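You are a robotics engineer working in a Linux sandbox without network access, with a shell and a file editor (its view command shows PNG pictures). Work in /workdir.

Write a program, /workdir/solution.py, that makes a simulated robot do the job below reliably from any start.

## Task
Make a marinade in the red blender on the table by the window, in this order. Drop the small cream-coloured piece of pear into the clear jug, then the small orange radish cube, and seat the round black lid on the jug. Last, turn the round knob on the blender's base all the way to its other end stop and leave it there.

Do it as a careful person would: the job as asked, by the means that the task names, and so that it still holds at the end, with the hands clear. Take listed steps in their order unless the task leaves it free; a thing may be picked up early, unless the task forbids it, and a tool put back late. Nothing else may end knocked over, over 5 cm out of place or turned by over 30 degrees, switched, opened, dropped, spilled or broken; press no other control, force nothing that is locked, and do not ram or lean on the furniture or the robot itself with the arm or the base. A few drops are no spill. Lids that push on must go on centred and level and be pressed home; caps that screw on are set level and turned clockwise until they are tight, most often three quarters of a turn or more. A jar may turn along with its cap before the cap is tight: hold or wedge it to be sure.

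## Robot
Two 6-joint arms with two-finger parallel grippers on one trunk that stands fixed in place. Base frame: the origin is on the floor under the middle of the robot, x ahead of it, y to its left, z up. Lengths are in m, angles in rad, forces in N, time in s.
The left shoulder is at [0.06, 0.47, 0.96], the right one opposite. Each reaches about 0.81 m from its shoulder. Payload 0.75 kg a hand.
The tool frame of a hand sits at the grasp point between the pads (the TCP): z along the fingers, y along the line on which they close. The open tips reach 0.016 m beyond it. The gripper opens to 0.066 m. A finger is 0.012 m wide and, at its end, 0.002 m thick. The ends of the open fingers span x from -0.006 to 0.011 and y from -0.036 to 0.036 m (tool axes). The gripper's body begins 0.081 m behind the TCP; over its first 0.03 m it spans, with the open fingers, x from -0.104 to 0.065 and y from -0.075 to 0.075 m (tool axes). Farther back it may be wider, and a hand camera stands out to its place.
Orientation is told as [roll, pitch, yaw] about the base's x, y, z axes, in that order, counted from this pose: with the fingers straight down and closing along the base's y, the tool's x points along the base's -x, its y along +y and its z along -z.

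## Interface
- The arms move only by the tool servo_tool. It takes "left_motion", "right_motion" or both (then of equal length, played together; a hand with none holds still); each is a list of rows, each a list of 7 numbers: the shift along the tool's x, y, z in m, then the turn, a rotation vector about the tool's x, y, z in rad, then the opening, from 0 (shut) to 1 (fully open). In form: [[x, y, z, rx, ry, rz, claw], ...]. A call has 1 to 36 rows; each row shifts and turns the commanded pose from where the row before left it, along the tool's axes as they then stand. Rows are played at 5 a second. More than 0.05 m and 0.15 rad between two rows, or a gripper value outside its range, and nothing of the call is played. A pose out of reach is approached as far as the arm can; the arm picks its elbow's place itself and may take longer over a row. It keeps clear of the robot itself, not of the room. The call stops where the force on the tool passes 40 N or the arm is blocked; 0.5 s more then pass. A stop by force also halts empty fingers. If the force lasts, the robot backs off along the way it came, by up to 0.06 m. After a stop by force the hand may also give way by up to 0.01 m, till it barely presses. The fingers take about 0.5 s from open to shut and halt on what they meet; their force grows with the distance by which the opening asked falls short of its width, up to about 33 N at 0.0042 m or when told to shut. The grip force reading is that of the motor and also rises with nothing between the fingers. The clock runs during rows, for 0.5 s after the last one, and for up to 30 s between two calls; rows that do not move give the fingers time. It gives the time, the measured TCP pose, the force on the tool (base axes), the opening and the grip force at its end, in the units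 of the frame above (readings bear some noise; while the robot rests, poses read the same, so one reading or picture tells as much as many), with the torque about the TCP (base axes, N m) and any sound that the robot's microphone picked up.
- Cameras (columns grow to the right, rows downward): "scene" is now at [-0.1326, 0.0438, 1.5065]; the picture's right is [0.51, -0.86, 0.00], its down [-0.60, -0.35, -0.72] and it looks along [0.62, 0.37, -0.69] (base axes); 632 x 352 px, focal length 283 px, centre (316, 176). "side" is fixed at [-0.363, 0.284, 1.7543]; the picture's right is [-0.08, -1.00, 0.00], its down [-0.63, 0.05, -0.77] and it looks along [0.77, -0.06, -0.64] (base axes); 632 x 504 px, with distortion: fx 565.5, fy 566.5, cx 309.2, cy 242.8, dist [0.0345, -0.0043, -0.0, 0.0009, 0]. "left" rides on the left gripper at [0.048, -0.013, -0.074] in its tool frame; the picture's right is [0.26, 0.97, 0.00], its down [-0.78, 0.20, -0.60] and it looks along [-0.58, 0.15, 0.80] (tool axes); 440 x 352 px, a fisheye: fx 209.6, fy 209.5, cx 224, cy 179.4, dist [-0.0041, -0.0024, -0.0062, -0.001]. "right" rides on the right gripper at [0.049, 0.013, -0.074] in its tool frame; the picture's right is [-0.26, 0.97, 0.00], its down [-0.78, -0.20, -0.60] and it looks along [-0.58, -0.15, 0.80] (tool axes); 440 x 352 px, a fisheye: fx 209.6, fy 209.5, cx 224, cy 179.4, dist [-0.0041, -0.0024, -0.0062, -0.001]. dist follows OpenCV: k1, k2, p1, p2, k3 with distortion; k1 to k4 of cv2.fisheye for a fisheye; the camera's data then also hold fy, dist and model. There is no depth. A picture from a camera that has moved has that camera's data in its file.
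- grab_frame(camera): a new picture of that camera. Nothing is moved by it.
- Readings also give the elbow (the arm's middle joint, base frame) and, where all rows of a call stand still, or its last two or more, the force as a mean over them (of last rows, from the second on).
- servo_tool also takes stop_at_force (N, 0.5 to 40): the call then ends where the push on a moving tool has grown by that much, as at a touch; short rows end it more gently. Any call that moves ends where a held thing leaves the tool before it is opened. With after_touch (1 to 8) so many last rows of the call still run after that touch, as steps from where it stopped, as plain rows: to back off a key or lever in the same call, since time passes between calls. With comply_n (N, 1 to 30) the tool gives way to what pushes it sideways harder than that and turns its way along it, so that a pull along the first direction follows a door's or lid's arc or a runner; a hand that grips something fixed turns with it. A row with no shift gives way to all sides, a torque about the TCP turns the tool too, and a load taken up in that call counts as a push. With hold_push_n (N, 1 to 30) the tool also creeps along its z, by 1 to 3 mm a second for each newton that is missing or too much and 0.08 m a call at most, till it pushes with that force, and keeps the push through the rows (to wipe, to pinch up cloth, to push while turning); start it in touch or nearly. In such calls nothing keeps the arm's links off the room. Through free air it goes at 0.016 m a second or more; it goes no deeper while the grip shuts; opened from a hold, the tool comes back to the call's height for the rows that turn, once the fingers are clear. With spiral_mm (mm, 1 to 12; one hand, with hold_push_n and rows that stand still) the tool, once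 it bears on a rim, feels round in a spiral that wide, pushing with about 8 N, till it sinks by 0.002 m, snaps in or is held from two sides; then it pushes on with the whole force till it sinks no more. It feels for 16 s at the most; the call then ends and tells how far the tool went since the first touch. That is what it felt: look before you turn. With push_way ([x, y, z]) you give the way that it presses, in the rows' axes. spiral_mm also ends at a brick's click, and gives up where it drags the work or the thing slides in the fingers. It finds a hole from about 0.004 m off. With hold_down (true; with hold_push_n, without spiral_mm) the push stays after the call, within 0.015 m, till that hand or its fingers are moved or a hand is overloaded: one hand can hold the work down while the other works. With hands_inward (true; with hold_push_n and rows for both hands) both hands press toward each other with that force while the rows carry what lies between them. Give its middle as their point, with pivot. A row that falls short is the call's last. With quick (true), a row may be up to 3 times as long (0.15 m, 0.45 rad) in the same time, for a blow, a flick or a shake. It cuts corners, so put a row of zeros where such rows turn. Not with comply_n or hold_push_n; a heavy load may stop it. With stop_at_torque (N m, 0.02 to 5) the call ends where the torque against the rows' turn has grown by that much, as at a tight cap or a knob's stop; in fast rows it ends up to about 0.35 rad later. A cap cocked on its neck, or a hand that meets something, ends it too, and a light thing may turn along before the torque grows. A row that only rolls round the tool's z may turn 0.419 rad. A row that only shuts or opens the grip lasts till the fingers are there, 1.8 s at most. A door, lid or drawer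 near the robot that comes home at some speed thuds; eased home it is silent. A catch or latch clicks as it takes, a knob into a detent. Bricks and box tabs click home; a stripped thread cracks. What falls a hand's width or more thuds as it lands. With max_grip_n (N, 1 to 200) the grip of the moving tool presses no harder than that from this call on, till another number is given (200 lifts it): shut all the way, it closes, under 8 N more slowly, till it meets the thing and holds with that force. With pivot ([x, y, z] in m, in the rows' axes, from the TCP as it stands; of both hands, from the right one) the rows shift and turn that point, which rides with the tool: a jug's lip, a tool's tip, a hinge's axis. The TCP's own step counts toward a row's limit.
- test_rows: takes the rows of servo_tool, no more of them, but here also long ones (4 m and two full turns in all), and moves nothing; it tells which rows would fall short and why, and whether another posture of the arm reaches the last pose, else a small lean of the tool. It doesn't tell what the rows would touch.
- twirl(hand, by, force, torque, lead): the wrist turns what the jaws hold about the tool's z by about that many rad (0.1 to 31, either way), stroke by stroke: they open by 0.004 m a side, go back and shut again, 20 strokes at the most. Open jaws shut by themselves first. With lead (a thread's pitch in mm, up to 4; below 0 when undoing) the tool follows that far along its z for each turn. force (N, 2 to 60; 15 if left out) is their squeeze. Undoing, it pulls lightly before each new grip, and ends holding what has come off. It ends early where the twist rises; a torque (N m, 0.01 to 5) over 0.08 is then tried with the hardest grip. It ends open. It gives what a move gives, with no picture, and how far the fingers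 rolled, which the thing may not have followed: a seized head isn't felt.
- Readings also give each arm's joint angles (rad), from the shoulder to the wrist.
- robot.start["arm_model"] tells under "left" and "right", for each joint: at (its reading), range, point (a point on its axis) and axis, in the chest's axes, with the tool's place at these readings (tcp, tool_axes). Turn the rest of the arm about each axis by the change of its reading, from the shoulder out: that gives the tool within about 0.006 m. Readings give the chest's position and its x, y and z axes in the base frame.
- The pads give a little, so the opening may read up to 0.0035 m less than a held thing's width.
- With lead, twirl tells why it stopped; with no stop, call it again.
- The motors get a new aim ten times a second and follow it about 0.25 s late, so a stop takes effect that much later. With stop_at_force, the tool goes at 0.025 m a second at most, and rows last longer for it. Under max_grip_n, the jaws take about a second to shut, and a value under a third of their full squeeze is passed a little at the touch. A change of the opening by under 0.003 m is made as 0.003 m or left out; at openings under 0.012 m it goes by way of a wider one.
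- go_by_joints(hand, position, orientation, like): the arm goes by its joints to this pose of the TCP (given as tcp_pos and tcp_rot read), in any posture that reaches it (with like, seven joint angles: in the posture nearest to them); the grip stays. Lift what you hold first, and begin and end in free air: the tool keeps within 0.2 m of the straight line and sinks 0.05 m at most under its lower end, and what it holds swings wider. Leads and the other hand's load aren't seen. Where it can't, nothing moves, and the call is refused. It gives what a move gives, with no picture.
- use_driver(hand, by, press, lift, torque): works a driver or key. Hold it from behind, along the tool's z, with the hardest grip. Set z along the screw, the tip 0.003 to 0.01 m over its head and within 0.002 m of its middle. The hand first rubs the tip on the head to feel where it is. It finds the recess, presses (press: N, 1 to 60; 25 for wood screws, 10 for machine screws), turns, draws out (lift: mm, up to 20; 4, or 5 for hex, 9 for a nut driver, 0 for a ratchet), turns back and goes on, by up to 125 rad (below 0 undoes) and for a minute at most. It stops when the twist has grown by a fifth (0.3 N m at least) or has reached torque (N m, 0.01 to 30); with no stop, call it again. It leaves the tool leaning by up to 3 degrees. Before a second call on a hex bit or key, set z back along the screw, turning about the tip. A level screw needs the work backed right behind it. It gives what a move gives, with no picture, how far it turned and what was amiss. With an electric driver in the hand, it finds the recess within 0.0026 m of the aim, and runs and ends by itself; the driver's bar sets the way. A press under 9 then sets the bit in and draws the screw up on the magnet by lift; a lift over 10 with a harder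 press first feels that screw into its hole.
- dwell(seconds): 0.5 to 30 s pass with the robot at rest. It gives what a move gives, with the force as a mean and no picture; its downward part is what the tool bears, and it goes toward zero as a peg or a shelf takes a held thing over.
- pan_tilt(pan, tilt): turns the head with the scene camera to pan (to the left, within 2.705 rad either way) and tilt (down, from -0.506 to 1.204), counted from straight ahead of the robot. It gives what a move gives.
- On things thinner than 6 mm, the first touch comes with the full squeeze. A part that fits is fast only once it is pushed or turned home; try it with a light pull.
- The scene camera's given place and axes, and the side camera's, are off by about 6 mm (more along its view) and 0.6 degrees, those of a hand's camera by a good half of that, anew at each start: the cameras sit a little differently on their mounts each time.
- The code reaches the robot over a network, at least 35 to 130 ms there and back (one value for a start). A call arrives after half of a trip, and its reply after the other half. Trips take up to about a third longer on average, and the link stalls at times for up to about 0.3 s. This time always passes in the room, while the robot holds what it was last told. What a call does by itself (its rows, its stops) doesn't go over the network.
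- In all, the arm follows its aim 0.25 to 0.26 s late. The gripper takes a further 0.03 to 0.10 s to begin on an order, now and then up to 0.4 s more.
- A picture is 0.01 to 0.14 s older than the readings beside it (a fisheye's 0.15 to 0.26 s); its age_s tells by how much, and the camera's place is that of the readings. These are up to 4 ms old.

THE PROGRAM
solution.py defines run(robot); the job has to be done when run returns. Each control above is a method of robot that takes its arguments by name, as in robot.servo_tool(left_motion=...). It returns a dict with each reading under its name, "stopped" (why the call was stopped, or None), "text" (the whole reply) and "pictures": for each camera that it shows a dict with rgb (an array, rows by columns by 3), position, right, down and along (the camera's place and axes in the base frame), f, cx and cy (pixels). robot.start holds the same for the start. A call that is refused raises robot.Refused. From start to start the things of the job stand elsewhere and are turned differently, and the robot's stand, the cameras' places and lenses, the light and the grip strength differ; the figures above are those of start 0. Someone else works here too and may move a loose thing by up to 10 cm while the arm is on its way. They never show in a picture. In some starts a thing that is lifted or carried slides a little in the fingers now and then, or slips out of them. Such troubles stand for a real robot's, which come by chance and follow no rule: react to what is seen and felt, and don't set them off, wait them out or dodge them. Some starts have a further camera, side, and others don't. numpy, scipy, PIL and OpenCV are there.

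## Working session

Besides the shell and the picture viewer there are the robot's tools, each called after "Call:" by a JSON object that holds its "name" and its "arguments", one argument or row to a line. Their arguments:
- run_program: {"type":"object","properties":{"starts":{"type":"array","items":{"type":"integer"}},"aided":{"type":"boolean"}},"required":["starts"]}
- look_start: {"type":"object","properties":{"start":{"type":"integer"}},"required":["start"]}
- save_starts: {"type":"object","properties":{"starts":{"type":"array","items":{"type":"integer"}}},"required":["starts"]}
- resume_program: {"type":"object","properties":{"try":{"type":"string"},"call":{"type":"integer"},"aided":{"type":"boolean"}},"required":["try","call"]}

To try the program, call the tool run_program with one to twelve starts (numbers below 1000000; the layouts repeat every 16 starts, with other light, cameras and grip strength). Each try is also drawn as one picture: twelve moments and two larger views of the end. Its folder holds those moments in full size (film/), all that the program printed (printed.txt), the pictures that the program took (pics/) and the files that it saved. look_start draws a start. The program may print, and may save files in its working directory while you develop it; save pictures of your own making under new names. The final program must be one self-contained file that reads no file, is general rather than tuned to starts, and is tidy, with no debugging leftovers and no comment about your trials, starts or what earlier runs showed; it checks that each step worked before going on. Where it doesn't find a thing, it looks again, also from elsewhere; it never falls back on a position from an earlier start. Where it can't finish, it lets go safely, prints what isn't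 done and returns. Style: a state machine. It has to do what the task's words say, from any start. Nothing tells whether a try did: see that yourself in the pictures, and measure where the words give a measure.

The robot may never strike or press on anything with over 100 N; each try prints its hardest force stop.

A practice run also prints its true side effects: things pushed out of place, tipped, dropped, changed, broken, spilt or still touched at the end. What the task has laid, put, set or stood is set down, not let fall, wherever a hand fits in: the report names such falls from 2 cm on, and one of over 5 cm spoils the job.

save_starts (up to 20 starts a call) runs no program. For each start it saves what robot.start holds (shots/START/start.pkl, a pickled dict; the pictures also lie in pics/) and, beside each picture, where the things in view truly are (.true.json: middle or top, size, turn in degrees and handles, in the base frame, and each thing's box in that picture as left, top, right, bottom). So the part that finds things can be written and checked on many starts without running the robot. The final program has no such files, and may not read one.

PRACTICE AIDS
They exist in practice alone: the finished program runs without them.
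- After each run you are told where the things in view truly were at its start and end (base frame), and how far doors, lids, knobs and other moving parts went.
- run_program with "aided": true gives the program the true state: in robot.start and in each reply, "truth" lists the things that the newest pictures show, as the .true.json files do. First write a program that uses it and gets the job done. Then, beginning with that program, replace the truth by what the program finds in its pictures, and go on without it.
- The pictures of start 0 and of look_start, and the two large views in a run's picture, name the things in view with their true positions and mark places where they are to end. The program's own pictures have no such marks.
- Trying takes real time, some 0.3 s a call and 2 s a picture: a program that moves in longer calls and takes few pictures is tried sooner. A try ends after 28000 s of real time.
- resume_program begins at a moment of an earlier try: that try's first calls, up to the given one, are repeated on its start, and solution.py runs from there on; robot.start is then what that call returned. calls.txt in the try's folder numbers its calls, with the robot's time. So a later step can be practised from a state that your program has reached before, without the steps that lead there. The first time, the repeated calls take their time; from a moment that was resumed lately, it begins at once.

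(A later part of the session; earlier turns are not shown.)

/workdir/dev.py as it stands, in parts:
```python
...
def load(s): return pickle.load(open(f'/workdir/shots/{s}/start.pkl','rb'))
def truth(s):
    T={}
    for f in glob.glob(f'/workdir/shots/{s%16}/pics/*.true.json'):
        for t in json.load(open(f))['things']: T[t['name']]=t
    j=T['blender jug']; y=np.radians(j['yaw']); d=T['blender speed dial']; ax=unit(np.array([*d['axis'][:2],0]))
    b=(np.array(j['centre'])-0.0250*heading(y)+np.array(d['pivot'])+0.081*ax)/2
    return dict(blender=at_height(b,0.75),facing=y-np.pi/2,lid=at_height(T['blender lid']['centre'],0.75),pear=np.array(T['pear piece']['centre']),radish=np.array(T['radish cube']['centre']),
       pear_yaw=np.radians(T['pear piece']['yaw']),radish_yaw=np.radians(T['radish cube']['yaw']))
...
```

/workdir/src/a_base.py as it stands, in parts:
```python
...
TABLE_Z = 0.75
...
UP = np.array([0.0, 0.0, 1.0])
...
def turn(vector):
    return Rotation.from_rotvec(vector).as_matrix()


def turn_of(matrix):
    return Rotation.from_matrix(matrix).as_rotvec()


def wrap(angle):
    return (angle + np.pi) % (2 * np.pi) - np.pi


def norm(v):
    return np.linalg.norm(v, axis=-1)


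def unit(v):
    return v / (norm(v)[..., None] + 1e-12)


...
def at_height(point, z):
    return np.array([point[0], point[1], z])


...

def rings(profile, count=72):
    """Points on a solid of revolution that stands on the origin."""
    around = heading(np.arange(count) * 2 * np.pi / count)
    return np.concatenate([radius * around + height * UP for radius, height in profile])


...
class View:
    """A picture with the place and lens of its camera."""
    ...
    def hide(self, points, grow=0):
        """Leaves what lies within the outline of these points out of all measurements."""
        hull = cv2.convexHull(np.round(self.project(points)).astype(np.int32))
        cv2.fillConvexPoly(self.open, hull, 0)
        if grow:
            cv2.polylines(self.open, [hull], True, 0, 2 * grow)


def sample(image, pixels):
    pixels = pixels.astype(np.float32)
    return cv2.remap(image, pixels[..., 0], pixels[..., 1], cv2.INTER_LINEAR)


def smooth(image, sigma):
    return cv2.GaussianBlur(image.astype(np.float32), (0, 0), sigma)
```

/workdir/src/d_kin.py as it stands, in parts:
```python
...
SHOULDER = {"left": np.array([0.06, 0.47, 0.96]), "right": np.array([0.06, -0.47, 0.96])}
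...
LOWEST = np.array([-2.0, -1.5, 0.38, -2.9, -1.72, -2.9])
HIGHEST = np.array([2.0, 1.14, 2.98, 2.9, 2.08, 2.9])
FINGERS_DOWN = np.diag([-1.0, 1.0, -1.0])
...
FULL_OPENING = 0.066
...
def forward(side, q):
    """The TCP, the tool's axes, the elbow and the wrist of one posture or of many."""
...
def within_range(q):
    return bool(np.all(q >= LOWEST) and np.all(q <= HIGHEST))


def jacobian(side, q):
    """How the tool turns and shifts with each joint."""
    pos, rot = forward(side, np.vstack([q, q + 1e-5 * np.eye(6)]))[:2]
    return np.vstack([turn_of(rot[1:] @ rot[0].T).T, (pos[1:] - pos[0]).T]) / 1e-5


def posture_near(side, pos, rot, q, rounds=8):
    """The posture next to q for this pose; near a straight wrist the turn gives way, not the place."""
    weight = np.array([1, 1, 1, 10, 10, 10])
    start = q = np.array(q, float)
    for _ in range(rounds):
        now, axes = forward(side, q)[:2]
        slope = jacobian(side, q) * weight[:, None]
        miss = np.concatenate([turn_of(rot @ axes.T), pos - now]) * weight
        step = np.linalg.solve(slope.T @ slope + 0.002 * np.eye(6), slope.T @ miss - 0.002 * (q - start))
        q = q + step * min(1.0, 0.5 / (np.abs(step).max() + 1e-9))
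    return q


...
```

```bash
cd /workdir && cat dev.py mont.py && cat exp/lib0.py
```

```text
import glob,pickle,json,sys,time
for _f in sorted(glob.glob('/workdir/src/*.py')): exec(compile(open(_f).read(),_f,'exec'))
np.set_printoptions(precision=4,suppress=True,linewidth=200)
from mont import mont
def load(s): return pickle.load(open(f'/workdir/shots/{s}/start.pkl','rb'))
def truth(s):
    T={}
    for f in glob.glob(f'/workdir/shots/{s%16}/pics/*.true.json'):
        for t in json.load(open(f))['things']: T[t['name']]=t
    j=T['blender jug']; y=np.radians(j['yaw']); d=T['blender speed dial']; ax=unit(np.array([*d['axis'][:2],0]))
    b=(np.array(j['centre'])-0.0250*heading(y)+np.array(d['pivot'])+0.081*ax)/2
    return dict(blender=at_height(b,0.75),facing=y-np.pi/2,lid=at_height(T['blender lid']['centre'],0.75),pear=np.array(T['pear piece']['centre']),radish=np.array(T['radish cube']['centre']),
       pear_yaw=np.radians(T['pear piece']['yaw']),radish_yaw=np.radians(T['radish cube']['yaw']))
FIX=np.diag([0.012]*3+[0.008]*3)**2
HCOV=np.diag([0.06]*3+[0.012]*3)**2
def u8(a): return np.clip(a,0,255).astype(np.uint8)
def crop(v,P,r,size=300,pts=None,img=None,col=(0,255,255)):
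    c=v.project(P); k=size/(2*r/v.pixel_size(P))
    M=np.array([[k,0,size/2-k*c[0]],[0,k,size/2-k*c[1]]])
    im=u8(cv2.warpAffine(v.rgb if img is None else img,M,(size,size),flags=cv2.INTER_CUBIC))
    if im.ndim==2: im=np.dstack([im]*3)
    im=np.ascontiguousarray(im)
    if pts is not None:
        for u in (v.project(pts)-c)*k+size/2: cv2.circle(im,(int(u[0]*16),int(u[1]*16)),16,col,-1,cv2.LINE_AA,4)
    return im
def reg(s,names=('scene','side')):
    d=load(s); T=truth(s); V={n:View(p) for n,p in d['pictures'].items()}
    cl=Cloth.find(V['scene'],(T['blender']+T['lid'])/2); out={}
    for n in names:
        f=cl.register(V[n],FIX*2 if n in('scene','side') else HCOV)
        if f is not None: out[n]=f[0]
    return cl,out,T
import sys,pickle,numpy as np
from PIL import Image,ImageDraw
def mont(ims,cols,out,scale=1,labels=None):
    w=max(i.shape[1] for i in ims); h=max(i.shape[0] for i in ims)
    w=int(w*scale);h=int(h*scale)
    W=Image.new('RGB',(w*cols,h*((len(ims)+cols-1)//cols)))
    for k,i in enumerate(ims):
        I=Image.fromarray(i); I=I.resize((int(I.width*scale),int(I.height*scale)),Image.LANCZOS)
        ImageDraw.Draw(I).text((3,3),str(labels[k] if labels else k),fill=(255,255,0))
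        W.paste(I,((k%cols)*w,(k//cols)*h))
    W.save(out,quality=90)
if __name__=='__main__':
    L=pickle.load(open(sys.argv[1]+'/log.pkl','rb'))
    ims=[];lab=[]
    for k,(t,o,a) in enumerate(L):
        for c,p in o['pictures'].items():
            if c in sys.argv[2].split(','): ims.append(p['rgb']); lab.append(f'{k} {t}')
    mont(ims,4,'pics/m.jpg',labels=lab)
import numpy as np, pickle, time
from scipy.spatial.transform import Rotation as Rot
np.set_printoptions(precision=4,suppress=True,linewidth=200)
DOWN=np.diag([-1.,1,-1])
def rpy2R(r): return Rot.from_euler('xyz',r).as_matrix()@DOWN
def R2rpy(R): return Rot.from_matrix(R@DOWN).as_euler('xyz')
def rv(v): return Rot.from_rotvec(v).as_matrix()
def lg(R): return Rot.from_matrix(R).as_rotvec()
def aim(yaw,tilt,roll=0): return rv([0,0,yaw])@rv([0,-tilt,0])@DOWN@rv([0,0,roll])
LOG=[]
class Arm:
    def __init__(s,robot,h):
        s.r=robot; s.h=h; s.upd(robot.start); s.cp=s.p.copy(); s.cR=s.R.copy(); s.g=1.0
    def upd(s,o):
        s.o=o; h=s.h
        if h+'_tcp_pos' in o:
            s.p=np.array(o[h+'_tcp_pos']); s.R=rpy2R(o[h+'_tcp_rot']); s.q=np.array(o[h+'_joint angles'])
    def rows(s,p,R,g,step=0.03,rstep=0.12,p0=None,R0=None):
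        p0=s.cp if p0 is None else p0; R0=s.cR if R0 is None else R0
        w=lg(R0.T@R); d=np.asarray(p)-p0
        n=max(1,int(np.ceil(max(np.linalg.norm(d)/step,np.linalg.norm(w)/rstep))))
        out=[]
        for i in range(n):
            Ri=R0@rv(w*i/n); out.append([*(Ri.T@d/n),*(w/n),g])
        return [[float(x) for x in r] for r in out]
    def go(s,p=None,R=None,g=None,step=0.03,rstep=0.12,extra=0,tag='',**kw):
        p=s.cp if p is None else np.array(p,float); R=s.cR if R is None else R; g=s.g if g is None else g
        rows=s.rows(p,R,g,step,rstep)+[[0,0,0,0,0,0,g]]*extra
        for i in range(0,len(rows),36):
            o=s.r.servo_tool(**{s.h+'_motion':rows[i:i+36]},**kw); s.upd(o)
        s.cp=p; s.cR=R; s.g=g
        print(tag,'t',o['time'],'cmd',p,'err',(s.p-p)*1000,'rot',np.degrees(lg(s.R@R.T)).round(1),'F',o[s.h+'_force'],'T',o[s.h+'_ft_torque'],'w',o[s.h+'_grip_width'],o[s.h+'_grip_force'],'q',s.q,o['stopped'],list(o['pictures']))
        return o
    def pic(s,cam=None,tag=''):
        o=s.r.grab_frame(camera=cam or s.h)
        LOG.append((tag,o,dict(p=s.p,R=s.R,q=s.q,cp=s.cp,cR=s.cR,g=s.g)))
        return o
def save(): pickle.dump(LOG,open('log.pkl','wb'))
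def tr(o): return {t['name']:t for t in o['truth']}
```

View /workdir/start0/pics/000_scene.png

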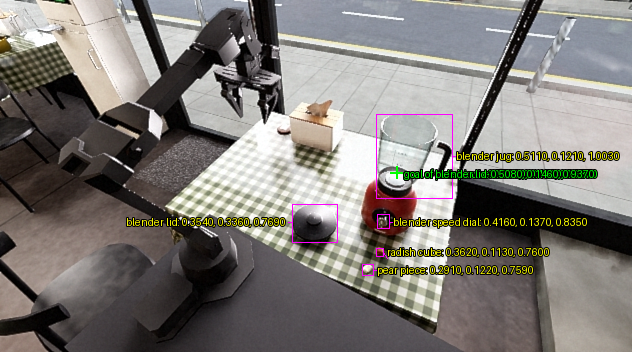

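```bash
cd /workdir && cat > t_lay.py <<'EOF'
from dev import *
for s in range(16):
    T=truth(s); d=load(s)
    print(s,'bl',T['blender'][:2].round(3),'face',int(np.degrees(wrap(T['facing']))),'lid',T['lid'][:2].round(3),'pear',T['pear'][:2].round(3),int(np.degrees(T['pear_yaw'])),'rad',T['radish'][:2].round(3),int(np.degrees(T['radish_yaw'])),'head',d['head pan, tilt'],list(d['pictures']))
print(load(0)['arm_model']['left'])
print([k for k in load(0)])
EOF
python3 t_lay.py; cat exp/e3.py; cat exp/e4.py; ls shots/0 shots/0/pics; cat shots/0/pics/*scene.true.json | head -150
```

```text
0 bl [0.508 0.146] face -175 lid [0.354 0.336] pear [0.291 0.122] -16 rad [0.362 0.113] 23 head [0.532, 0.766] ['scene', 'right', 'left', 'side']
1 bl [0.575 0.031] face 175 lid [0.543 0.317] pear [0.365 0.144] 101 rad [ 0.34  -0.041] 114 head [0.382, 0.873] ['scene', 'right', 'left', 'side']
2 bl [0.517 0.105] face 176 lid [0.493 0.302] pear [0.294 0.178] -164 rad [0.352 0.074] 13 head [0.202, 0.897] ['scene', 'right', 'left', 'side']
3 bl [0.458 0.096] face 179 lid [0.366 0.342] pear [0.329 0.139] -96 rad [ 0.336 -0.052] -119 head [0.115, 0.731] ['scene', 'right', 'left', 'side']
4 bl [0.456 0.077] face 173 lid [0.403 0.323] pear [0.31  0.127] -140 rad [0.327 0.078] -154 head [0.11, 0.716] ['scene', 'right', 'left', 'side']
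5 bl [0.464 0.123] face -173 lid [0.317 0.335] pear [0.302 0.121] 3 rad [ 0.295 -0.03 ] 129 head [0.459, 0.785] ['scene', 'right', 'left', 'side']
6 bl [ 0.597 -0.123] face 132 lid [0.658 0.151] pear [ 0.469 -0.013] -14 rad [0.534 0.026] 9 head [-0.136, 0.717] ['scene', 'right', 'left', 'side']
7 bl [0.584 0.1  ] face -180 lid [0.336 0.303] pear [0.297 0.079] 81 rad [ 0.357 -0.035] 63 head [0.154, 0.719] ['scene', 'right', 'left', 'side']
8 bl [0.517 0.231] face -173 lid [0.413 0.534] pear [0.256 0.281] -82 rad [0.351 0.026] -39 head [0.7, 0.82] ['scene', 'right', 'left', 'side']
9 bl [0.549 0.171] face -174 lid [0.309 0.358] pear [0.346 0.143] 28 rad [ 0.366 -0.045] -89 head [0.257, 0.819] ['scene', 'right', 'left', 'side']
10 bl [0.55  0.109] face 178 lid [0.365 0.319] pear [ 0.356 -0.001] 73 rad [0.402 0.185] 128 head [0.284, 0.768] ['scene', 'right', 'left', 'side']
11 bl [0.501 0.1  ] face 178 lid [0.409 0.432] pear [0.273 0.038] 165 rad [ 0.309 -0.093] -87 head [0.463, 0.867] ['scene', 'right', 'left', 'side']
12 bl [0.431 0.505] face -174 lid [0.28  0.807] pear [0.265 0.507] 8 rad [0.292 0.398] -161 head [0.773, 0.738] ['scene', 'right', 'left', 'side']
13 bl [0.434 0.132] face 179 lid [0.363 0.407] pear [0.314 0.184] -122 rad [0.301 0.003] -153 head [0.367, 0.721] ['scene', 'right', 'left', 'side']
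14 bl [0.469 0.131] face -178 lid [0.472 0.354] pear [0.294 0.059] -31 rad [0.36  0.032] 96 head [0.058, 0.688] ['scene', 'right', 'left', 'side']
15 bl [ 0.46  -0.573] face 85 lid [ 0.715 -0.434] pear [ 0.476 -0.32 ] 166 rad [ 0.387 -0.304] 160 head [-0.471, 0.614] ['scene', 'right', 'left', 'side']
{'at': [0.00105, -0.33615, 0.0, 1.58773, 0.00105, 1.90031, -0.00297], 'range': [[-3.05433, 3.05433], [-1.81514, 1.22173], [0.0, 0.0], [0.03491, 3.10669], [-3.05433, 3.05433], [-1.8326, 2.19911], [-3.05433, 3.05433]], 'point': [[0.06, 0.47, -0.0481], [0.06, 0.47, 0.0], [0.06, 0.47, 0.0], [0.0173, 0.47, 0.3029], [0.2072, 0.4698, 0.3656], [0.3021, 0.4697, 0.397], [0.301, 0.4696, 0.2922]], 'axis': [[0.0, 0.0, -1.0], [0.0011, 1.0, 0.0], [0.0, 0.0, 0.0], [0.0011, 1.0, 0.0], [-0.9495, 0.001, -0.3138], [0.0014, 1.0, -0.001], [0.0103, 0.001, 0.9999]], 'slides': [False, False, False, False, False, False, False], 'tcp': [0.3001, 0.4695, 0.1973], 'tool_axes': [[-0.9999, 0.0035, 0.0095], [0.0035, 1.0, -0.0011], [-0.0095, -0.001, -1.0]]}
['stopped', 'text', 'time', 'left_tcp_pos', 'left_tcp_rot', 'left_force', 'left_ft_torque', 'left_grip_width', 'left_grip_force', 'left_joint angles', 'left_elbow', 'right_tcp_pos', 'right_tcp_rot', 'right_force', 'right_ft_torque', 'right_grip_width', 'right_grip_force', 'right_joint angles', 'right_elbow', 'chest position', 'chest axes', 'head pan, tilt', 'pictures', 'arm_model']
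def az(h,p): d=np.array(p)-SH[h]; return np.arctan2(d[1],d[0])
def run(robot):
    A=Arm(robot,'left'); B=Arm(robot,'right')
    T=tr(robot.start); lid=np.array(T['blender lid']['centre']); j=T['blender jug']; y=np.radians(j['yaw'])
    jug=np.array([0.517,0.105,1.105])
    tilt=np.radians(50)
    R=aim(az('left',lid),tilt); P=np.r_[lid[:2],0.797]-0.008*np.array([np.cos(az('left',lid)),np.sin(az('left',lid)),0])
    A.go(P+[0,0,0.12],R)
    print(robot.test_rows(left_motion=[[0,0,0,0,0,0,1]])['text'])
    print(robot.test_rows(left_motion=[[0,0,0.6,0,0,0,1]])['text'])
    o=A.go(P+[0,0,-0.01],R,tag='touch')
    A.go(g=0,extra=3,tag='grip')
    A.go(np.r_[A.cp[:2],1.17])
    R=aim(az('left',jug),tilt); P=jug+[0,0,0.075]
    def L():
        t=tr(A.o)['blender lid']; h=np.array(t['handles'][0]); print('      lid',((h-jug)*1000).round(0),t['tilt'],t['foot_top_z'],'h-tcp',((h-A.p)*1000).round(0)); return h
    import builtins
    pr=builtins.print
    def go(*a,**k):
        builtins.print=lambda *a:None
        o=A.go(*a,**k); builtins.print=pr
        print(k.get('tag',''),'cmd',((A.cp-jug)*1000).round(1),'err',((A.p-A.cp)*1000).round(1),'F',o['left_force'],o['stopped']); return L()
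    go(P+[0,0,0.03],R)
    h=go(P)
    for off in [(0,0),(3,0),(5,0),(7,0),(0,3),(0,5),(-5,0),(0,-5)]:
        for k in range(2):
            P[:2]+=jug[:2]+np.array(off)*0.001-h[:2]
            builtins.print=lambda *a:None
            A.go(P+[0,0,0.035]); builtins.print=pr
            h=go(P,tag=str(off))
        go(P-[0,0,0.045],step=0.008,tag='down')
        go(P+[0,0,0.035],step=0.01,tag='up')
        h=go(P)
    save()
def run(robot):
    A=Arm(robot,'left'); h='left'
    p=np.array([0.38,0.36,0.95]); R=aim(-0.3,0.15)
    o=robot.go_by_joints(hand='left',position=list(p),orientation=list(R2rpy(R))); A.upd(o); print(o['text'][:420]); A.cp=p; A.cR=R
    q0=ik(h,p,R); qc=q0.copy(); D=[]
    def mv(q,rate=0.03,pic=False,tag=''):
        nonlocal qc
        n=max(1,int(np.ceil(np.abs(q-qc).max()/rate))); rows=[]
        for i in range(1,n+1):
            P,R,_,_=fk(h,qc+(q-qc)*i/n); rows.append([*map(float,A.cR.T@(P-A.cp)),*map(float,lg(A.cR.T@R)),1.0]); A.cp=P; A.cR=R
        o=robot.servo_tool(left_motion=rows); A.upd(o); qc=q.copy()
        D.append((tag,q.copy(),ik(h,A.p,A.R),myq(h,A.q),o['left_force'],o['left_ft_torque']))
        if pic: A.pic(tag=tag)
    for j in range(6):
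        e=np.eye(6)[j]
        mv(q0+0.1*e,pic=True,tag=f'j{j}+'); mv(q0,pic=True,tag=f'j{j}-')
        for k in range(1,9): mv(q0+0.007*k*e,tag=f'j{j}s',pic=k in(4,6,8))
        mv(q0-0.1*e,pic=True,tag=f'j{j}-'); mv(q0,pic=True,tag=f'j{j}+')
    pickle.dump(D,open('D.pkl','wb'))
    save()
shots/0:
pics
start.pkl

shots/0/pics:
000_left.json
000_left.png
000_left.true.json
000_right.json
000_right.png
000_right.true.json
000_scene.json
000_scene.png
000_scene.true.json
000_side.json
000_side.png
000_side.true.json
{"time_s": 0.0, "things": [{"name": "pear piece", "centre": [0.291, 0.122, 0.759], "size": [0.03, 0.022, 0.018], "yaw": -16.0, "tilt": 0, "foot_top_z": [0.75, 0.768], "box": [362, 264, 373, 275]}, {"name": "blender jug", "centre": [0.511, 0.121, 1.003], "size": [0.19, 0.136, 0.205], "yaw": -85.0, "tilt": 0, "foot_top_z": [0.9, 1.105], "handles": [[0.519, 0.039, 1.027]], "box": [376, 114, 452, 198]}, {"name": "radish cube", "centre": [0.362, 0.113, 0.76], "size": [0.022, 0.022, 0.02], "yaw": 23.0, "tilt": 0, "foot_top_z": [0.75, 0.77], "box": [376, 248, 383, 256]}, {"name": "blender lid", "centre": [0.354, 0.336, 0.769], "size": [0.148, 0.144, 0.039], "yaw": 72.0, "tilt": 0, "foot_top_z": [0.75, 0.789], "handles": [[0.354, 0.336, 0.783]], "box": [292, 204, 337, 242]}, {"name": "blender speed dial", "centre": [0.416, 0.137, 0.835], "handles": [[0.417, 0.137, 0.835]], "moves": "turns", "axis": [0.99, 0.1, -0.06], "pivot": [0.427, 0.138, 0.834], "now": 0.0, "shut_open": [0.0, 120.0], "box": [377, 214, 389, 228]}]}
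```

```bash
cd /workdir && cat an3.py; python3 - <<'EOF'
import pickle,numpy as np
np.set_printoptions(precision=1,suppress=True,linewidth=200)
for r in ('005_start2','005_start8'):
    D=pickle.load(open(f'runs/{r}/D.pkl','rb'))
    print(r)
    for j in range(6):
        print(j,np.array([(d[3][j]-d[1][j])*1000 for d in D[12*j:12*j+12]]),' ik-q',np.mean([(d[2][j]-d[3][j])*1000 for d in D]).round(1))
EOF
cat runs/004_start2/calls.txt | head -20; ls runs/004_start2 runs/004_start2/pics | head -30
```

```text
from cam import *
from mont import mont
exec(open('exp/lib0.py').read())
ims=[]
for s in range(20):
    d=load(s)
    for h in ['left','right']:
        c=Cam(d['pictures'][h]); R=rpy2R(d[h+'_tcp_rot']); p=np.array(d[h+'_tcp_pos'])
        if s<6: print(s,h,R.T@(c.p-p),R.T@c.R[:,2],c.f,c.c)
        if h=='left' and s<12:
            im=cv2.resize((255*(c.rgb[90:200,120:330]/255.)**0.7).astype(np.uint8),None,fx=3,fy=3,interpolation=cv2.INTER_CUBIC)
            for P in [(-0.006,0.033,0.016),(0.011,0.033,0.016),(-0.006,-0.033,0.016),(0.011,-0.033,0.016),(0,0,0)]:
                u=(c.proj(p+R@P)-[120,90]+0.5)*3; cv2.circle(im,tuple(int(x) for x in u),3,(255,0,0),-1)
            ims.append(im)
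mont(ims,3,'pics/m.jpg')
005_start2
0 [-1.9  2.1 -4.9 -5.9 -4.9 -2.9 -5.9 -0.9 -0.9 -2.9  8.1  1.1]  ik-q -0.1
1 [ 0.6 32.6 24.6 17.6 10.6  3.6  3.6 -2.4 -0.4 -0.4 31.6 -0.4]  ik-q -0.1
2 [-7.1 10.9  3.9 -3.1 -5.1 -3.1 -2.1 -7.1 -3.1 -3.1  5.9 -3.1]  ik-q 0.4
3 [ -7.   4.  -6.  -8.  -4.  -8.  -8. -11.  -4. -10.   3.  -9.]  ik-q 0.2
4 [-7.2 11.8 -0.2 -0.2 -2.2 -0.2 -2.2 -4.2 -2.2 -4.2  8.8 -2.2]  ik-q -1.2
5 [-0.2  6.8 -0.2  3.8 -0.2  3.8 -0.2  4.8 -2.2 -2.2  5.8 -7.2]  ik-q -0.7
005_start8
0 [ 0.1  2.1 -4.9  1.1 -0.9  2.1 -2.9  2.1  4.1 -0.9  8.1 -0.9]  ik-q 0.1
1 [-4.4 32.6 25.6 18.6 11.6  4.6 -2.4 -3.4 -2.4 -2.4 33.6 -0.4]  ik-q -0.1
2 [-2.1  8.9  1.9 -5.1 -3.1 -0.1 -3.1 -2.1 -3.1 -9.1  8.9 -7.1]  ik-q 0.8
3 [-8.  1.  1. -6. -6. -8. -8. -8. -8. -6.  1. -9.]  ik-q 0.1
4 [-4.2  9.8  1.8 -4.2  4.8 -2.2  1.8 -2.2 -7.2  1.8 12.8 -3.2]  ik-q -1.4
5 [-2.2  5.8 -1.2  5.8 -1.2  1.8 -0.2 -3.2 -0.2 -2.2  5.8 -1.2]  ik-q -0.4
1 3.1 s servo_tool
2 3.1 s test_rows
3 3.2 s test_rows
4 4.8 s servo_tool
5 6.4 s servo_tool
6 9.6 s servo_tool
7 11.6 s servo_tool
8 12.5 s servo_tool
9 13.5 s servo_tool
10 14.5 s servo_tool
11 15.5 s servo_tool
12 16.5 s servo_tool
13 18.2 s servo_tool
14 20.4 s servo_tool
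15 21.4 s servo_tool
16 22.4 s servo_tool
17 23.4 s servo_tool
18 24.3 s servo_tool
19 25.3 s servo_tool
20 27.1 s servo_tool
runs/004_start2:
calls.txt
film
film.png
log.pkl
pics
printed.txt
solution.py

runs/004_start2/pics:
000_left.json
000_left.png
000_right.json
000_right.png
000_scene.json
000_scene.png
000_side.json
000_side.png
```

```bash
cd /workdir && python3 - <<'EOF'
import re
s=open('src/d_kin.py').read()
i=s.index('def posture_near')
s=s[:i]+'''def posture_near(side, pos, rot, q, yaw_matters=True):
    """The posture next to q for this pose; near a straight wrist the turn gives way, not the place."""
    weight = np.array([1, 1, 1 if yaw_matters else 0.02, 10, 10, 10])
    start = q = np.array(q, float)
    for _ in range(8):
        now, axes = forward(side, q)[:2]
        spin = np.eye(3) if yaw_matters else turn(turn_of(axes @ rot.T)[2] * UP)
        slope = jacobian(side, q) * weight[:, None]
        miss = np.concatenate([turn_of(spin @ rot @ axes.T), pos - now]) * weight
        step = np.linalg.solve(slope.T @ slope + 0.002 * np.eye(6), slope.T @ miss - 0.002 * (q - start))
        q = q + step * min(1.0, 0.5 / (np.abs(step).max() + 1e-9))
        if np.abs(step).max() < 1e-4:
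            break
    return q


def between(first, last, step=0.05):
    count = max(1, int(np.ceil(np.abs(last - first).max() / step)))
    return first + np.linspace(0, 1, count + 1)[:, None] * (last - first)


def through(stops, step=0.05):
    return np.concatenate([[stops[0]]] + [between(a, b, step)[1:] for a, b in zip(stops, stops[1:])])


def paced(side, path, pace):
    """Postures along a path, one for each row, that start and end gently; pace is in m a row."""
    pos, rot = forward(side, path)[:2]
    swing = norm(turn_of(rot[1:] @ rot[:-1].transpose(0, 2, 1)))
    steps = np.max([norm(np.diff(pos, axis=0)), 0.25 * swing, 0.25 * np.abs(np.diff(path, axis=0)).max(1)], 0)
    length = np.concatenate([[0], np.cumsum(steps + 1e-9)])
    count = int(np.ceil(length[-1] / pace)) + 2
    speed = np.minimum(1, np.minimum(np.arange(1, count + 1) / 2.5, np.arange(count, 0, -1) / 3.5))
    marks = np.cumsum(speed) / speed.sum() * length[-1]
    return np.stack([np.interp(marks, length, joint) for joint in path.T], -1)


# ---------------------------------------------------------------------------------------------
# The robot's body as a set of balls (x, y, z, radius)
# ---------------------------------------------------------------------------------------------
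FINGER_BALLS = np.array([(0.003, 0.001, 0.011, 0.006), (0.003, 0.003, 0.001, 0.008), (0.002, 0.007, -0.012, 0.011),
                         (0.001, 0.012, -0.028, 0.015), (0.0, 0.017, -0.046, 0.018), (0.0, 0.022, -0.066, 0.021)])
HAND_BALLS = np.array(
    [(0.0, y, -0.1, 0.03) for y in (-0.058, -0.029, 0.029, 0.058)]
    + [(0.0, 0.0, z, 0.038) for z in (-0.115, -0.145, -0.175)]
    + [(-0.05, 0.0, -0.115, 0.024), (-0.088, 0.0, -0.104, 0.032), (-0.092, 0.0, -0.125, 0.03),
       (0.035, 0.0, -0.098, 0.022), (0.05, 0.013, -0.084, 0.017), (0.05, -0.013, -0.084, 0.017)])
FINGERS = np.s_[:2 * len(FINGER_BALLS)]
LINK_RADII = np.array([0.045, 0.058, 0.058, 0.045, 0.04, 0.04, 0.04, 0.048, 0.045, 0.045, 0.045])


def tool_balls(opening):
    finger = FINGER_BALLS + (0, opening / 2, 0, 0)
    return np.concatenate([finger, finger * (1, -1, 1, 1), HAND_BALLS])


def body_balls(side, path, balls):
    """The centres and radii of these balls on the tool, then of the arm's links, along a path."""
    pos, rot, elbow, wrist = forward(side, path)
    on_tool = pos[:, None] + np.einsum("nij,kj->nki", rot, balls[:, :3])
    forearm = wrist[:, None] + np.linspace(0, 1, 8)[:, None] * (elbow - wrist)[:, None]
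    upper_arm = elbow[:, None] + np.linspace(0.2, 0.6, 3)[:, None] * (SHOULDER[side] - elbow)[:, None]
    return np.concatenate([on_tool, forearm, upper_arm], 1), np.concatenate([balls[:, 3], LINK_RADII])
'''
open('src/d_kin.py','w').write(s)
s=open('src/a_base.py').read()
s=s.replace('''from scipy.spatial.transform import Rotation''','''from scipy.sparse.csgraph import dijkstra
from scipy.spatial.transform import Rotation''')
s=s.replace('''            cv2.polylines(self.open, [hull], True, 0, 2 * grow)
''','''            cv2.polylines(self.open, [hull], True, 0, 2 * grow)

    def hide_balls(self, centres, radii):
        """Leaves what these balls cover out of all measurements."""
        for centre, radius in zip(centres, radii):
            ahead = unit(centre - self.pos)
            if ahead @ self.rot[:, 2] > 0.3 and norm(centre - self.pos) > 1.5 * radius:
                self.hide(centre + radius * circle(ahead, 12))
''')
s=s.replace('''def rings(profile''','''def circle(axis, count):
    """Points on the unit circle round an axis, counter-clockwise as seen from its tip."""
    first = unit(np.cross(axis, UP if abs(axis[2]) < 0.9 else (0.0, -1.0, 0.0)))
    angles = np.arange(count)[:, None] * 2 * np.pi / count
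    return np.cos(angles) * first + np.sin(angles) * np.cross(axis, first)


def rings(profile''')
open('src/a_base.py','w').write(s)
EOF
cat > src/e_arm.py <<'EOF'


# ---------------------------------------------------------------------------------------------
# An arm with soft joints, whose errors are learned from its camera
# ---------------------------------------------------------------------------------------------
class Arm:
    """Postures and poses are true ones in the cloth's frame, unless called reading or command."""

    # Reading less command after a joint has moved backward and forward.
    LAG = np.array([[0.005, 0.032, 0.009, 0.002, 0.010, 0.005], [-0.002, -0.001, -0.004, -0.008, -0.003, -0.001]])
    # The errors: the joints' zeros, their play, the arm's place, the camera's place and turn on the hand.
    ZERO, PLAY, PLACE, MOUNT, MOUNT_TURN = np.s_[..., 0:6], np.s_[..., 6:12], np.s_[..., 12:15], np.s_[..., 15:18], np.s_[..., 18:21]
    EXPECTED = np.array([0.0] * 6 + [0.004] * 6 + [0.0] * 9)
    SPREAD = np.array([0.012, 0.02, 0.03, 0.04, 0.04, 0.04] + [0.0015] * 6 + [0.008, 0.008, 0.003] + [0.003] * 3 + [0.006] * 3)
    DRIFT = np.array([0.002] * 6 + [0.0] * 6 + [0.001] * 3 + [0.0] * 6)
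    FAST, SLOW, CREEP = 0.03, 0.012, 0.005

    def __init__(self, robot, side):
        self.robot, self.side = robot, side
        self.errors, self.doubt = self.EXPECTED.copy(), np.diag(self.SPREAD ** 2)
        self.lag, self.way, self.slack = self.LAG.copy(), np.zeros(6, int), np.zeros(6)
        self.command = None
        self.note(robot.start)
        self.claw = min(1.0, self.width / FULL_OPENING)
        self.mount = None
        self.load = np.zeros((0, 4))
        self.rest = self.reading.copy()

    def note(self, reply):
        angles = np.array(reply[self.side + "_joint angles"])[[0, 1, 3, 4, 5, 6]]
        mirror = -1 if self.side == "left" else 1
        rot = Rotation.from_euler("xyz", reply[self.side + "_tcp_rot"]).as_matrix() @ FINGERS_DOWN
        self.reading = posture_near(self.side, np.array(reply[self.side + "_tcp_pos"]), rot,
                                    angles * (mirror, 1, 1, mirror, 1, mirror))
        self.width = reply[self.side + "_grip_width"]
        self.reply = reply

    def posture(self, errors=None):
        errors = self.errors if errors is None else errors
        return self.reading + errors[self.ZERO] + errors[self.PLAY] * self.slack

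    def pose(self, posture=None):
        pos, rot = forward(self.side, self.posture() if posture is None else posture)[:2]
        return pos + self.errors[self.PLACE], rot

    def postures(self, pos, rot):
        return postures(self.side, pos - self.errors[self.PLACE], rot)

    def posture_for(self, pos, rot, near=None, yaw_matters=True):
        near = self.posture() if near is None else near
        return posture_near(self.side, pos - self.errors[self.PLACE], rot, near, yaw_matters)

    def balls(self, path=None, opening=None):
        """The balls that cover the fingers, the hand, its load and the links, along a path."""
        on_tool = np.concatenate([tool_balls(self.width if opening is None else opening), self.load])
        centres, radii = body_balls(self.side, self.posture()[None] if path is None else path, on_tool)
        return centres + self.errors[self.PLACE], radii

    # -- seeing -------------------------------------------------------------------------------
    def camera(self, errors):
        pos, rot = forward(self.side, self.posture(errors))[:2]
        place = np.einsum("nij,nj->ni", rot, self.mount[0] + errors[self.MOUNT])
        return pos + errors[self.PLACE] + place, rot @ turn(errors[self.MOUNT_TURN]) @ self.mount[1]

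    def picture(self):
        """The hand camera's view from where the arm is thought to be."""
        view = View(self.robot.grab_frame(camera=self.side)["pictures"][self.side])
        if self.mount is None:
            pos, rot = forward(self.side, self.reading)[:2]
            self.mount = (view.pos - pos) @ rot, rot.T @ view.rot
        pos, rot = self.camera(self.errors[None])
        return view.placed(pos[0], rot[0])

    def register(self, view, cloth):
        """Places the view by the cloth, if that shows, and learns the arm's errors from it."""
        pos, rot = self.camera(np.vstack([self.errors, self.errors + 1e-5 * np.eye(len(self.errors))]))
        slope = np.vstack([turn_of(rot[1:] @ rot[0].T).T, (pos[1:] - pos[0]).T]) / 1e-5
        expected = slope @ self.doubt @ slope.T + np.diag([0.002] * 3 + [0.0005] * 3) ** 2
        fit = cloth.register(view, expected)
        if fit is None:
            return view
        placed, change, left = fit
        gain = self.doubt @ slope.T @ np.linalg.inv(expected)
        self.errors = self.errors + gain @ change
        self.doubt = self.doubt - gain @ (expected - left) @ gain.T
        return placed

    # -- moving -------------------------------------------------------------------------------
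    def synchronise(self):
        """Makes the commanded pose a known one, by a move to where the arm is."""
        command = self.reading - self.lag[self.way, np.arange(6)]
        pos, rot = forward(self.side, command)[:2]
        self.note(self.robot.go_by_joints(hand=self.side, position=pos.tolist(),
                                          orientation=Rotation.from_matrix(rot @ FINGERS_DOWN).as_euler("xyz").tolist(),
                                          like=list(self.reply[self.side + "_joint angles"])))
        self.command = command

    def play(self, rows, **options):
        for first in range(0, len(rows), 36):
            self.note(self.robot.servo_tool(**{self.side + "_motion": rows[first:first + 36]}, **options))
            if self.reply["stopped"]:
                return False
        return True

    def rows(self, commands):
        """The rows that take the commanded pose through these postures."""
        rows = []
        for first, last in zip(commands, commands[1:]):
            for count in itertools.count(1):
                pos, rot = forward(self.side, np.linspace(first, last, count + 1))[:2]
                shift = np.einsum("nij,ni->nj", rot[:-1], np.diff(pos, axis=0))
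                swing = turn_of(rot[:-1].transpose(0, 2, 1) @ rot[1:])
                if norm(shift).max() < 0.048 and norm(swing).max() < 0.145:
                    break
            rows += np.hstack([shift, swing, np.full((count, 1), self.claw)]).tolist()
        return rows

    def follow(self, path, pace, free=True, **options):
        """Takes the joints along a path, leading each by its friction and play. False if stopped."""
        joints = np.arange(6)
        if self.command is None:
            self.command = self.reading - self.lag[self.way, joints]
        start, aim, before = self.reading, self.posture(), self.posture()
        moved = np.zeros(6, bool)
        commands, readings = [self.command], [start]
        for posture in paced(self.side, np.vstack([aim, path]), pace):
            ahead = np.where(self.way == 1, posture - aim, aim - posture)
            going = (ahead > np.where(moved, 0, 0.001)) | (ahead < -0.002)
            self.way = np.where(going, posture > aim, self.way).astype(int)
            aim = np.where(going, posture, aim)
            moved |= going
            reading = aim - self.errors[self.ZERO] + self.errors[self.PLAY] * (2 * self.way - 1)
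            readings.append(np.where(moved, reading, start))
            commands.append(np.where(moved, reading - self.lag[self.way, joints], self.command))
        done = self.play(self.rows(commands), **options)
        readings = np.array(readings)
        if not done:
            readings = readings[:1 + np.argmin(norm(readings - self.reading))]
        miss = self.reading - readings[-1]
        for step in np.diff(np.vstack([start, readings + np.linspace(0, 1, len(readings))[:, None] * miss]), axis=0):
            self.slack = np.clip(self.slack - step / np.maximum(self.errors[self.PLAY], 0.001), -1, 1)
        self.doubt = self.doubt + np.diag(self.DRIFT ** 2) * norm(self.posture() - before)
        self.command = commands[-1] if done else None
        if done and free:
            far = np.clip(norm(self.reading - start), 0, 0.5)
            self.lag[self.way, joints] += 0.7 * moved * np.clip(miss, -0.012, 0.012)
            self.lag[1 - self.way, joints] += far * moved * np.clip(miss, -0.012, 0.012)
        return done

    def line(self, pos, rot=None, yaw_matters=True):
        """The path on which the TCP goes straight to a pose."""
        here, axes = self.pose()
        swing = np.zeros(3) if rot is None else turn_of(rot @ axes.T)
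        path = [self.posture()]
        for share in np.linspace(0, 1, 2 + int(norm(pos - here) / 0.02 + norm(swing) / 0.1))[1:]:
            path.append(self.posture_for(here + share * (pos - here), turn(share * swing) @ axes, path[-1], yaw_matters))
        return np.array(path)

    def settle(self, goal, within=0.0015, tries=3):
        """Takes up what a move has left of the way to a posture."""
        for _ in range(tries):
            (here, axes), (pos, rot) = self.pose(), self.pose(goal)
            if norm(pos - here) < within and norm(turn_of(rot @ axes.T)) < 10 * within:
                break
            if not self.follow(goal[None], self.SLOW):
                return False
        return True

    def wait(self, rows=2):
        self.play([[0.0] * 6 + [self.claw]] * rows)

    def grip(self, opening, force=None):
        """Sets the fingers' opening (m) and gives them the time to get there."""
        self.claw = float(np.clip(opening / FULL_OPENING, 0, 1))
        self.play([[0.0] * 6 + [self.claw]] * 3, **({"max_grip_n": force} if force else {}))
        return self.width
EOF
cat > src/f_room.py <<'EOF'


# ---------------------------------------------------------------------------------------------
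# Keeping clear
# ---------------------------------------------------------------------------------------------
def posts(foot, shapes):
    """Upright cylinders (x, y, radius, low, high) from shapes (radius, low, high) over a foot."""
    return np.array([(foot[0], foot[1], radius, foot[2] + low, foot[2] + high) for radius, low, high in shapes])


def inside_out(*excess):
    """The signed distance to a solid, from how far a point lies beyond each of its bounds."""
    excess = np.stack(excess, -1)
    return norm(np.maximum(excess, 0)) + np.minimum(excess.max(-1), 0)


class Room:
    """What stands in the arms' way, as upright cylinders under the things' names."""

    SHELF = (0.18, 0.63, 0.835)
    MARGIN = 0.035

    def __init__(self, arms):
        self.arms = arms
        self.things = {"robot": np.concatenate([posts(at_height(s, 0.8), [(0.075, 0, 0.1), (0.055, 0, 0.2)])
                                                for s in SHOULDER.values()]
                                               + [posts((-0.1, 0, 0.8), [(0.12, 0, 0.85)])])}
        self.random = np.random.default_rng(0)

    def clearance(self, arm, path, opening=None, handled=()):
        """The least free space round the arm at each posture; fingers and load may touch what is handled."""
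        centres, radii = arm.balls(path, opening)
        x, y, z = np.moveaxis(centres, -1, 0)
        gaps = {"table": z - TABLE_Z,
                "shelf": inside_out(x - self.SHELF[0], np.abs(y) - self.SHELF[1], z - self.SHELF[2])}
        for name, shapes in self.things.items():
            px, py, radius, low, high = shapes.T[..., None, None]
            gaps[name] = inside_out(np.hypot(x - px, y - py) - radius, np.maximum(z - high, low - z)).min(0)
        gaps["robot"][:, -3:] = 1
        for other in self.arms:
            if other is not arm:
                others, sizes = other.balls()
                near = norm(others[0] - centres.mean((0, 1))) < 0.2 + norm(centres - centres.mean((0, 1))).max()
                if near.any():
                    gaps["arm"] = (norm(centres[:, :, None] - others[0, near]) - sizes[near]).min(-1)
        load = np.s_[len(radii) - len(LINK_RADII) - len(arm.load):-len(LINK_RADII)]
        for name in set(handled) & set(gaps):
            gaps[name][:, FINGERS] = gaps[name][:, load] = 1
        return (np.min(list(gaps.values()), 0) - radii).min(1)

    def route(self, arm, goal, opening=None):
        """A free path to a posture, or None. Next to its ends it may be as tight as they are."""
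        start = arm.posture()
        ends = np.array([start, goal])
        tight, places = self.clearance(arm, ends, opening), arm.pose(ends)[0]

        def free(path, margin):
            away = norm(arm.pose(path)[0][:, None] - places)
            return self.clearance(arm, path, opening) >= np.minimum(margin, (tight - 0.003 + 0.2 * away).min(1))

        if free(between(start, goal), self.MARGIN).all():
            return between(start, goal)
        for margin, spread in ((self.MARGIN, 0.3), (0.025, 0.45), (0.015, 0.6)):
            # Stops on the way keep the hand's slope, so that a load stays level.
            aside = self.random.normal(0, spread, (400, 6)) * (0.5, 1, 1, 0, 0, 0) * self.random.uniform(0.2, 1.5, (400, 1))
            aside[:, 4] = -aside[:, 1] - aside[:, 2]
            stops = start + np.clip(self.random.uniform(-0.2, 1.2, (400, 1)), 0, 1) * (goal - start) + aside
            stops = stops[[within_range(q) for q in stops]]
            stops = np.vstack([ends, stops[free(stops, margin + 0.005)][:120]])
            spots = np.hstack([arm.pose(stops)[0] * (1.5, 1.5, 1), 0.1 * stops])
            cost = norm(spots[:, None] - spots) + 0.05
            for _ in range(400):
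                length, previous = dijkstra(cost, indices=1, return_predecessors=True)
                if np.isinf(length[0]):
                    break
                chain = [0]
                while chain[-1] != 1:
                    chain.append(previous[chain[-1]])
                blocked = [(a, b) for a, b in zip(chain, chain[1:]) if not free(between(stops[a], stops[b]), margin).all()]
                if not blocked:
                    return through(stops[chain])
                for a, b in blocked:
                    cost[a, b] = cost[b, a] = 0
        return None

    def strain(self, arm, path, opening=None, handled=()):
        """How awkward a series of postures is; infinite if it is out of range or touches something."""
        gap = self.clearance(arm, path, opening, handled).min()
        room = np.minimum(path - LOWEST, HIGHEST - path).min(0)
        if gap < 0.004 or room.min() < 0:
            return np.inf
        twist = np.abs(path[:, [3, 5]]).max(0) @ (0.3, 0.1)
        return 60 * max(0, 0.025 - gap) + 3 * np.maximum(0, 0.25 - room).sum() + twist

    def choose(self, arms, options, opening=None, handled=()):
        """The least awkward of the options (cost, poses, tag) as (arm, postures, tag), or None."""
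        best, lowest = None, np.inf
        for cost, poses, tag in sorted(options, key=lambda option: option[0]):
            for arm in arms:
                for first in arm.postures(*poses[0]) if cost < lowest else []:
                    path = [first]
                    for pose in poses[1:]:
                        path += sorted(arm.postures(*pose), key=lambda q: norm(q - path[-1]))[:1]
                    if len(path) == len(poses) and np.abs(np.diff(path + path[-1:], axis=0)).max() < 1.0:
                        total = cost + 0.05 * norm(first - arm.posture()) + self.strain(arm, np.array(path), opening, handled)
                        if total < lowest:
                            best, lowest = (arm, np.array(path), tag), total
        return best
EOF
cat > build.py <<'EOF'
import glob,sys
s=''.join(open(f).read() for f in sorted(glob.glob('/workdir/src/*.py')))
for t in sys.argv[1:]: s+='\n\n'+open(t).read()
open('/workdir/solution.py','w').write(s); compile(s,'solution.py','exec'); print(len(s.splitlines()),'lines')
EOF
```

```text
(no output)
```

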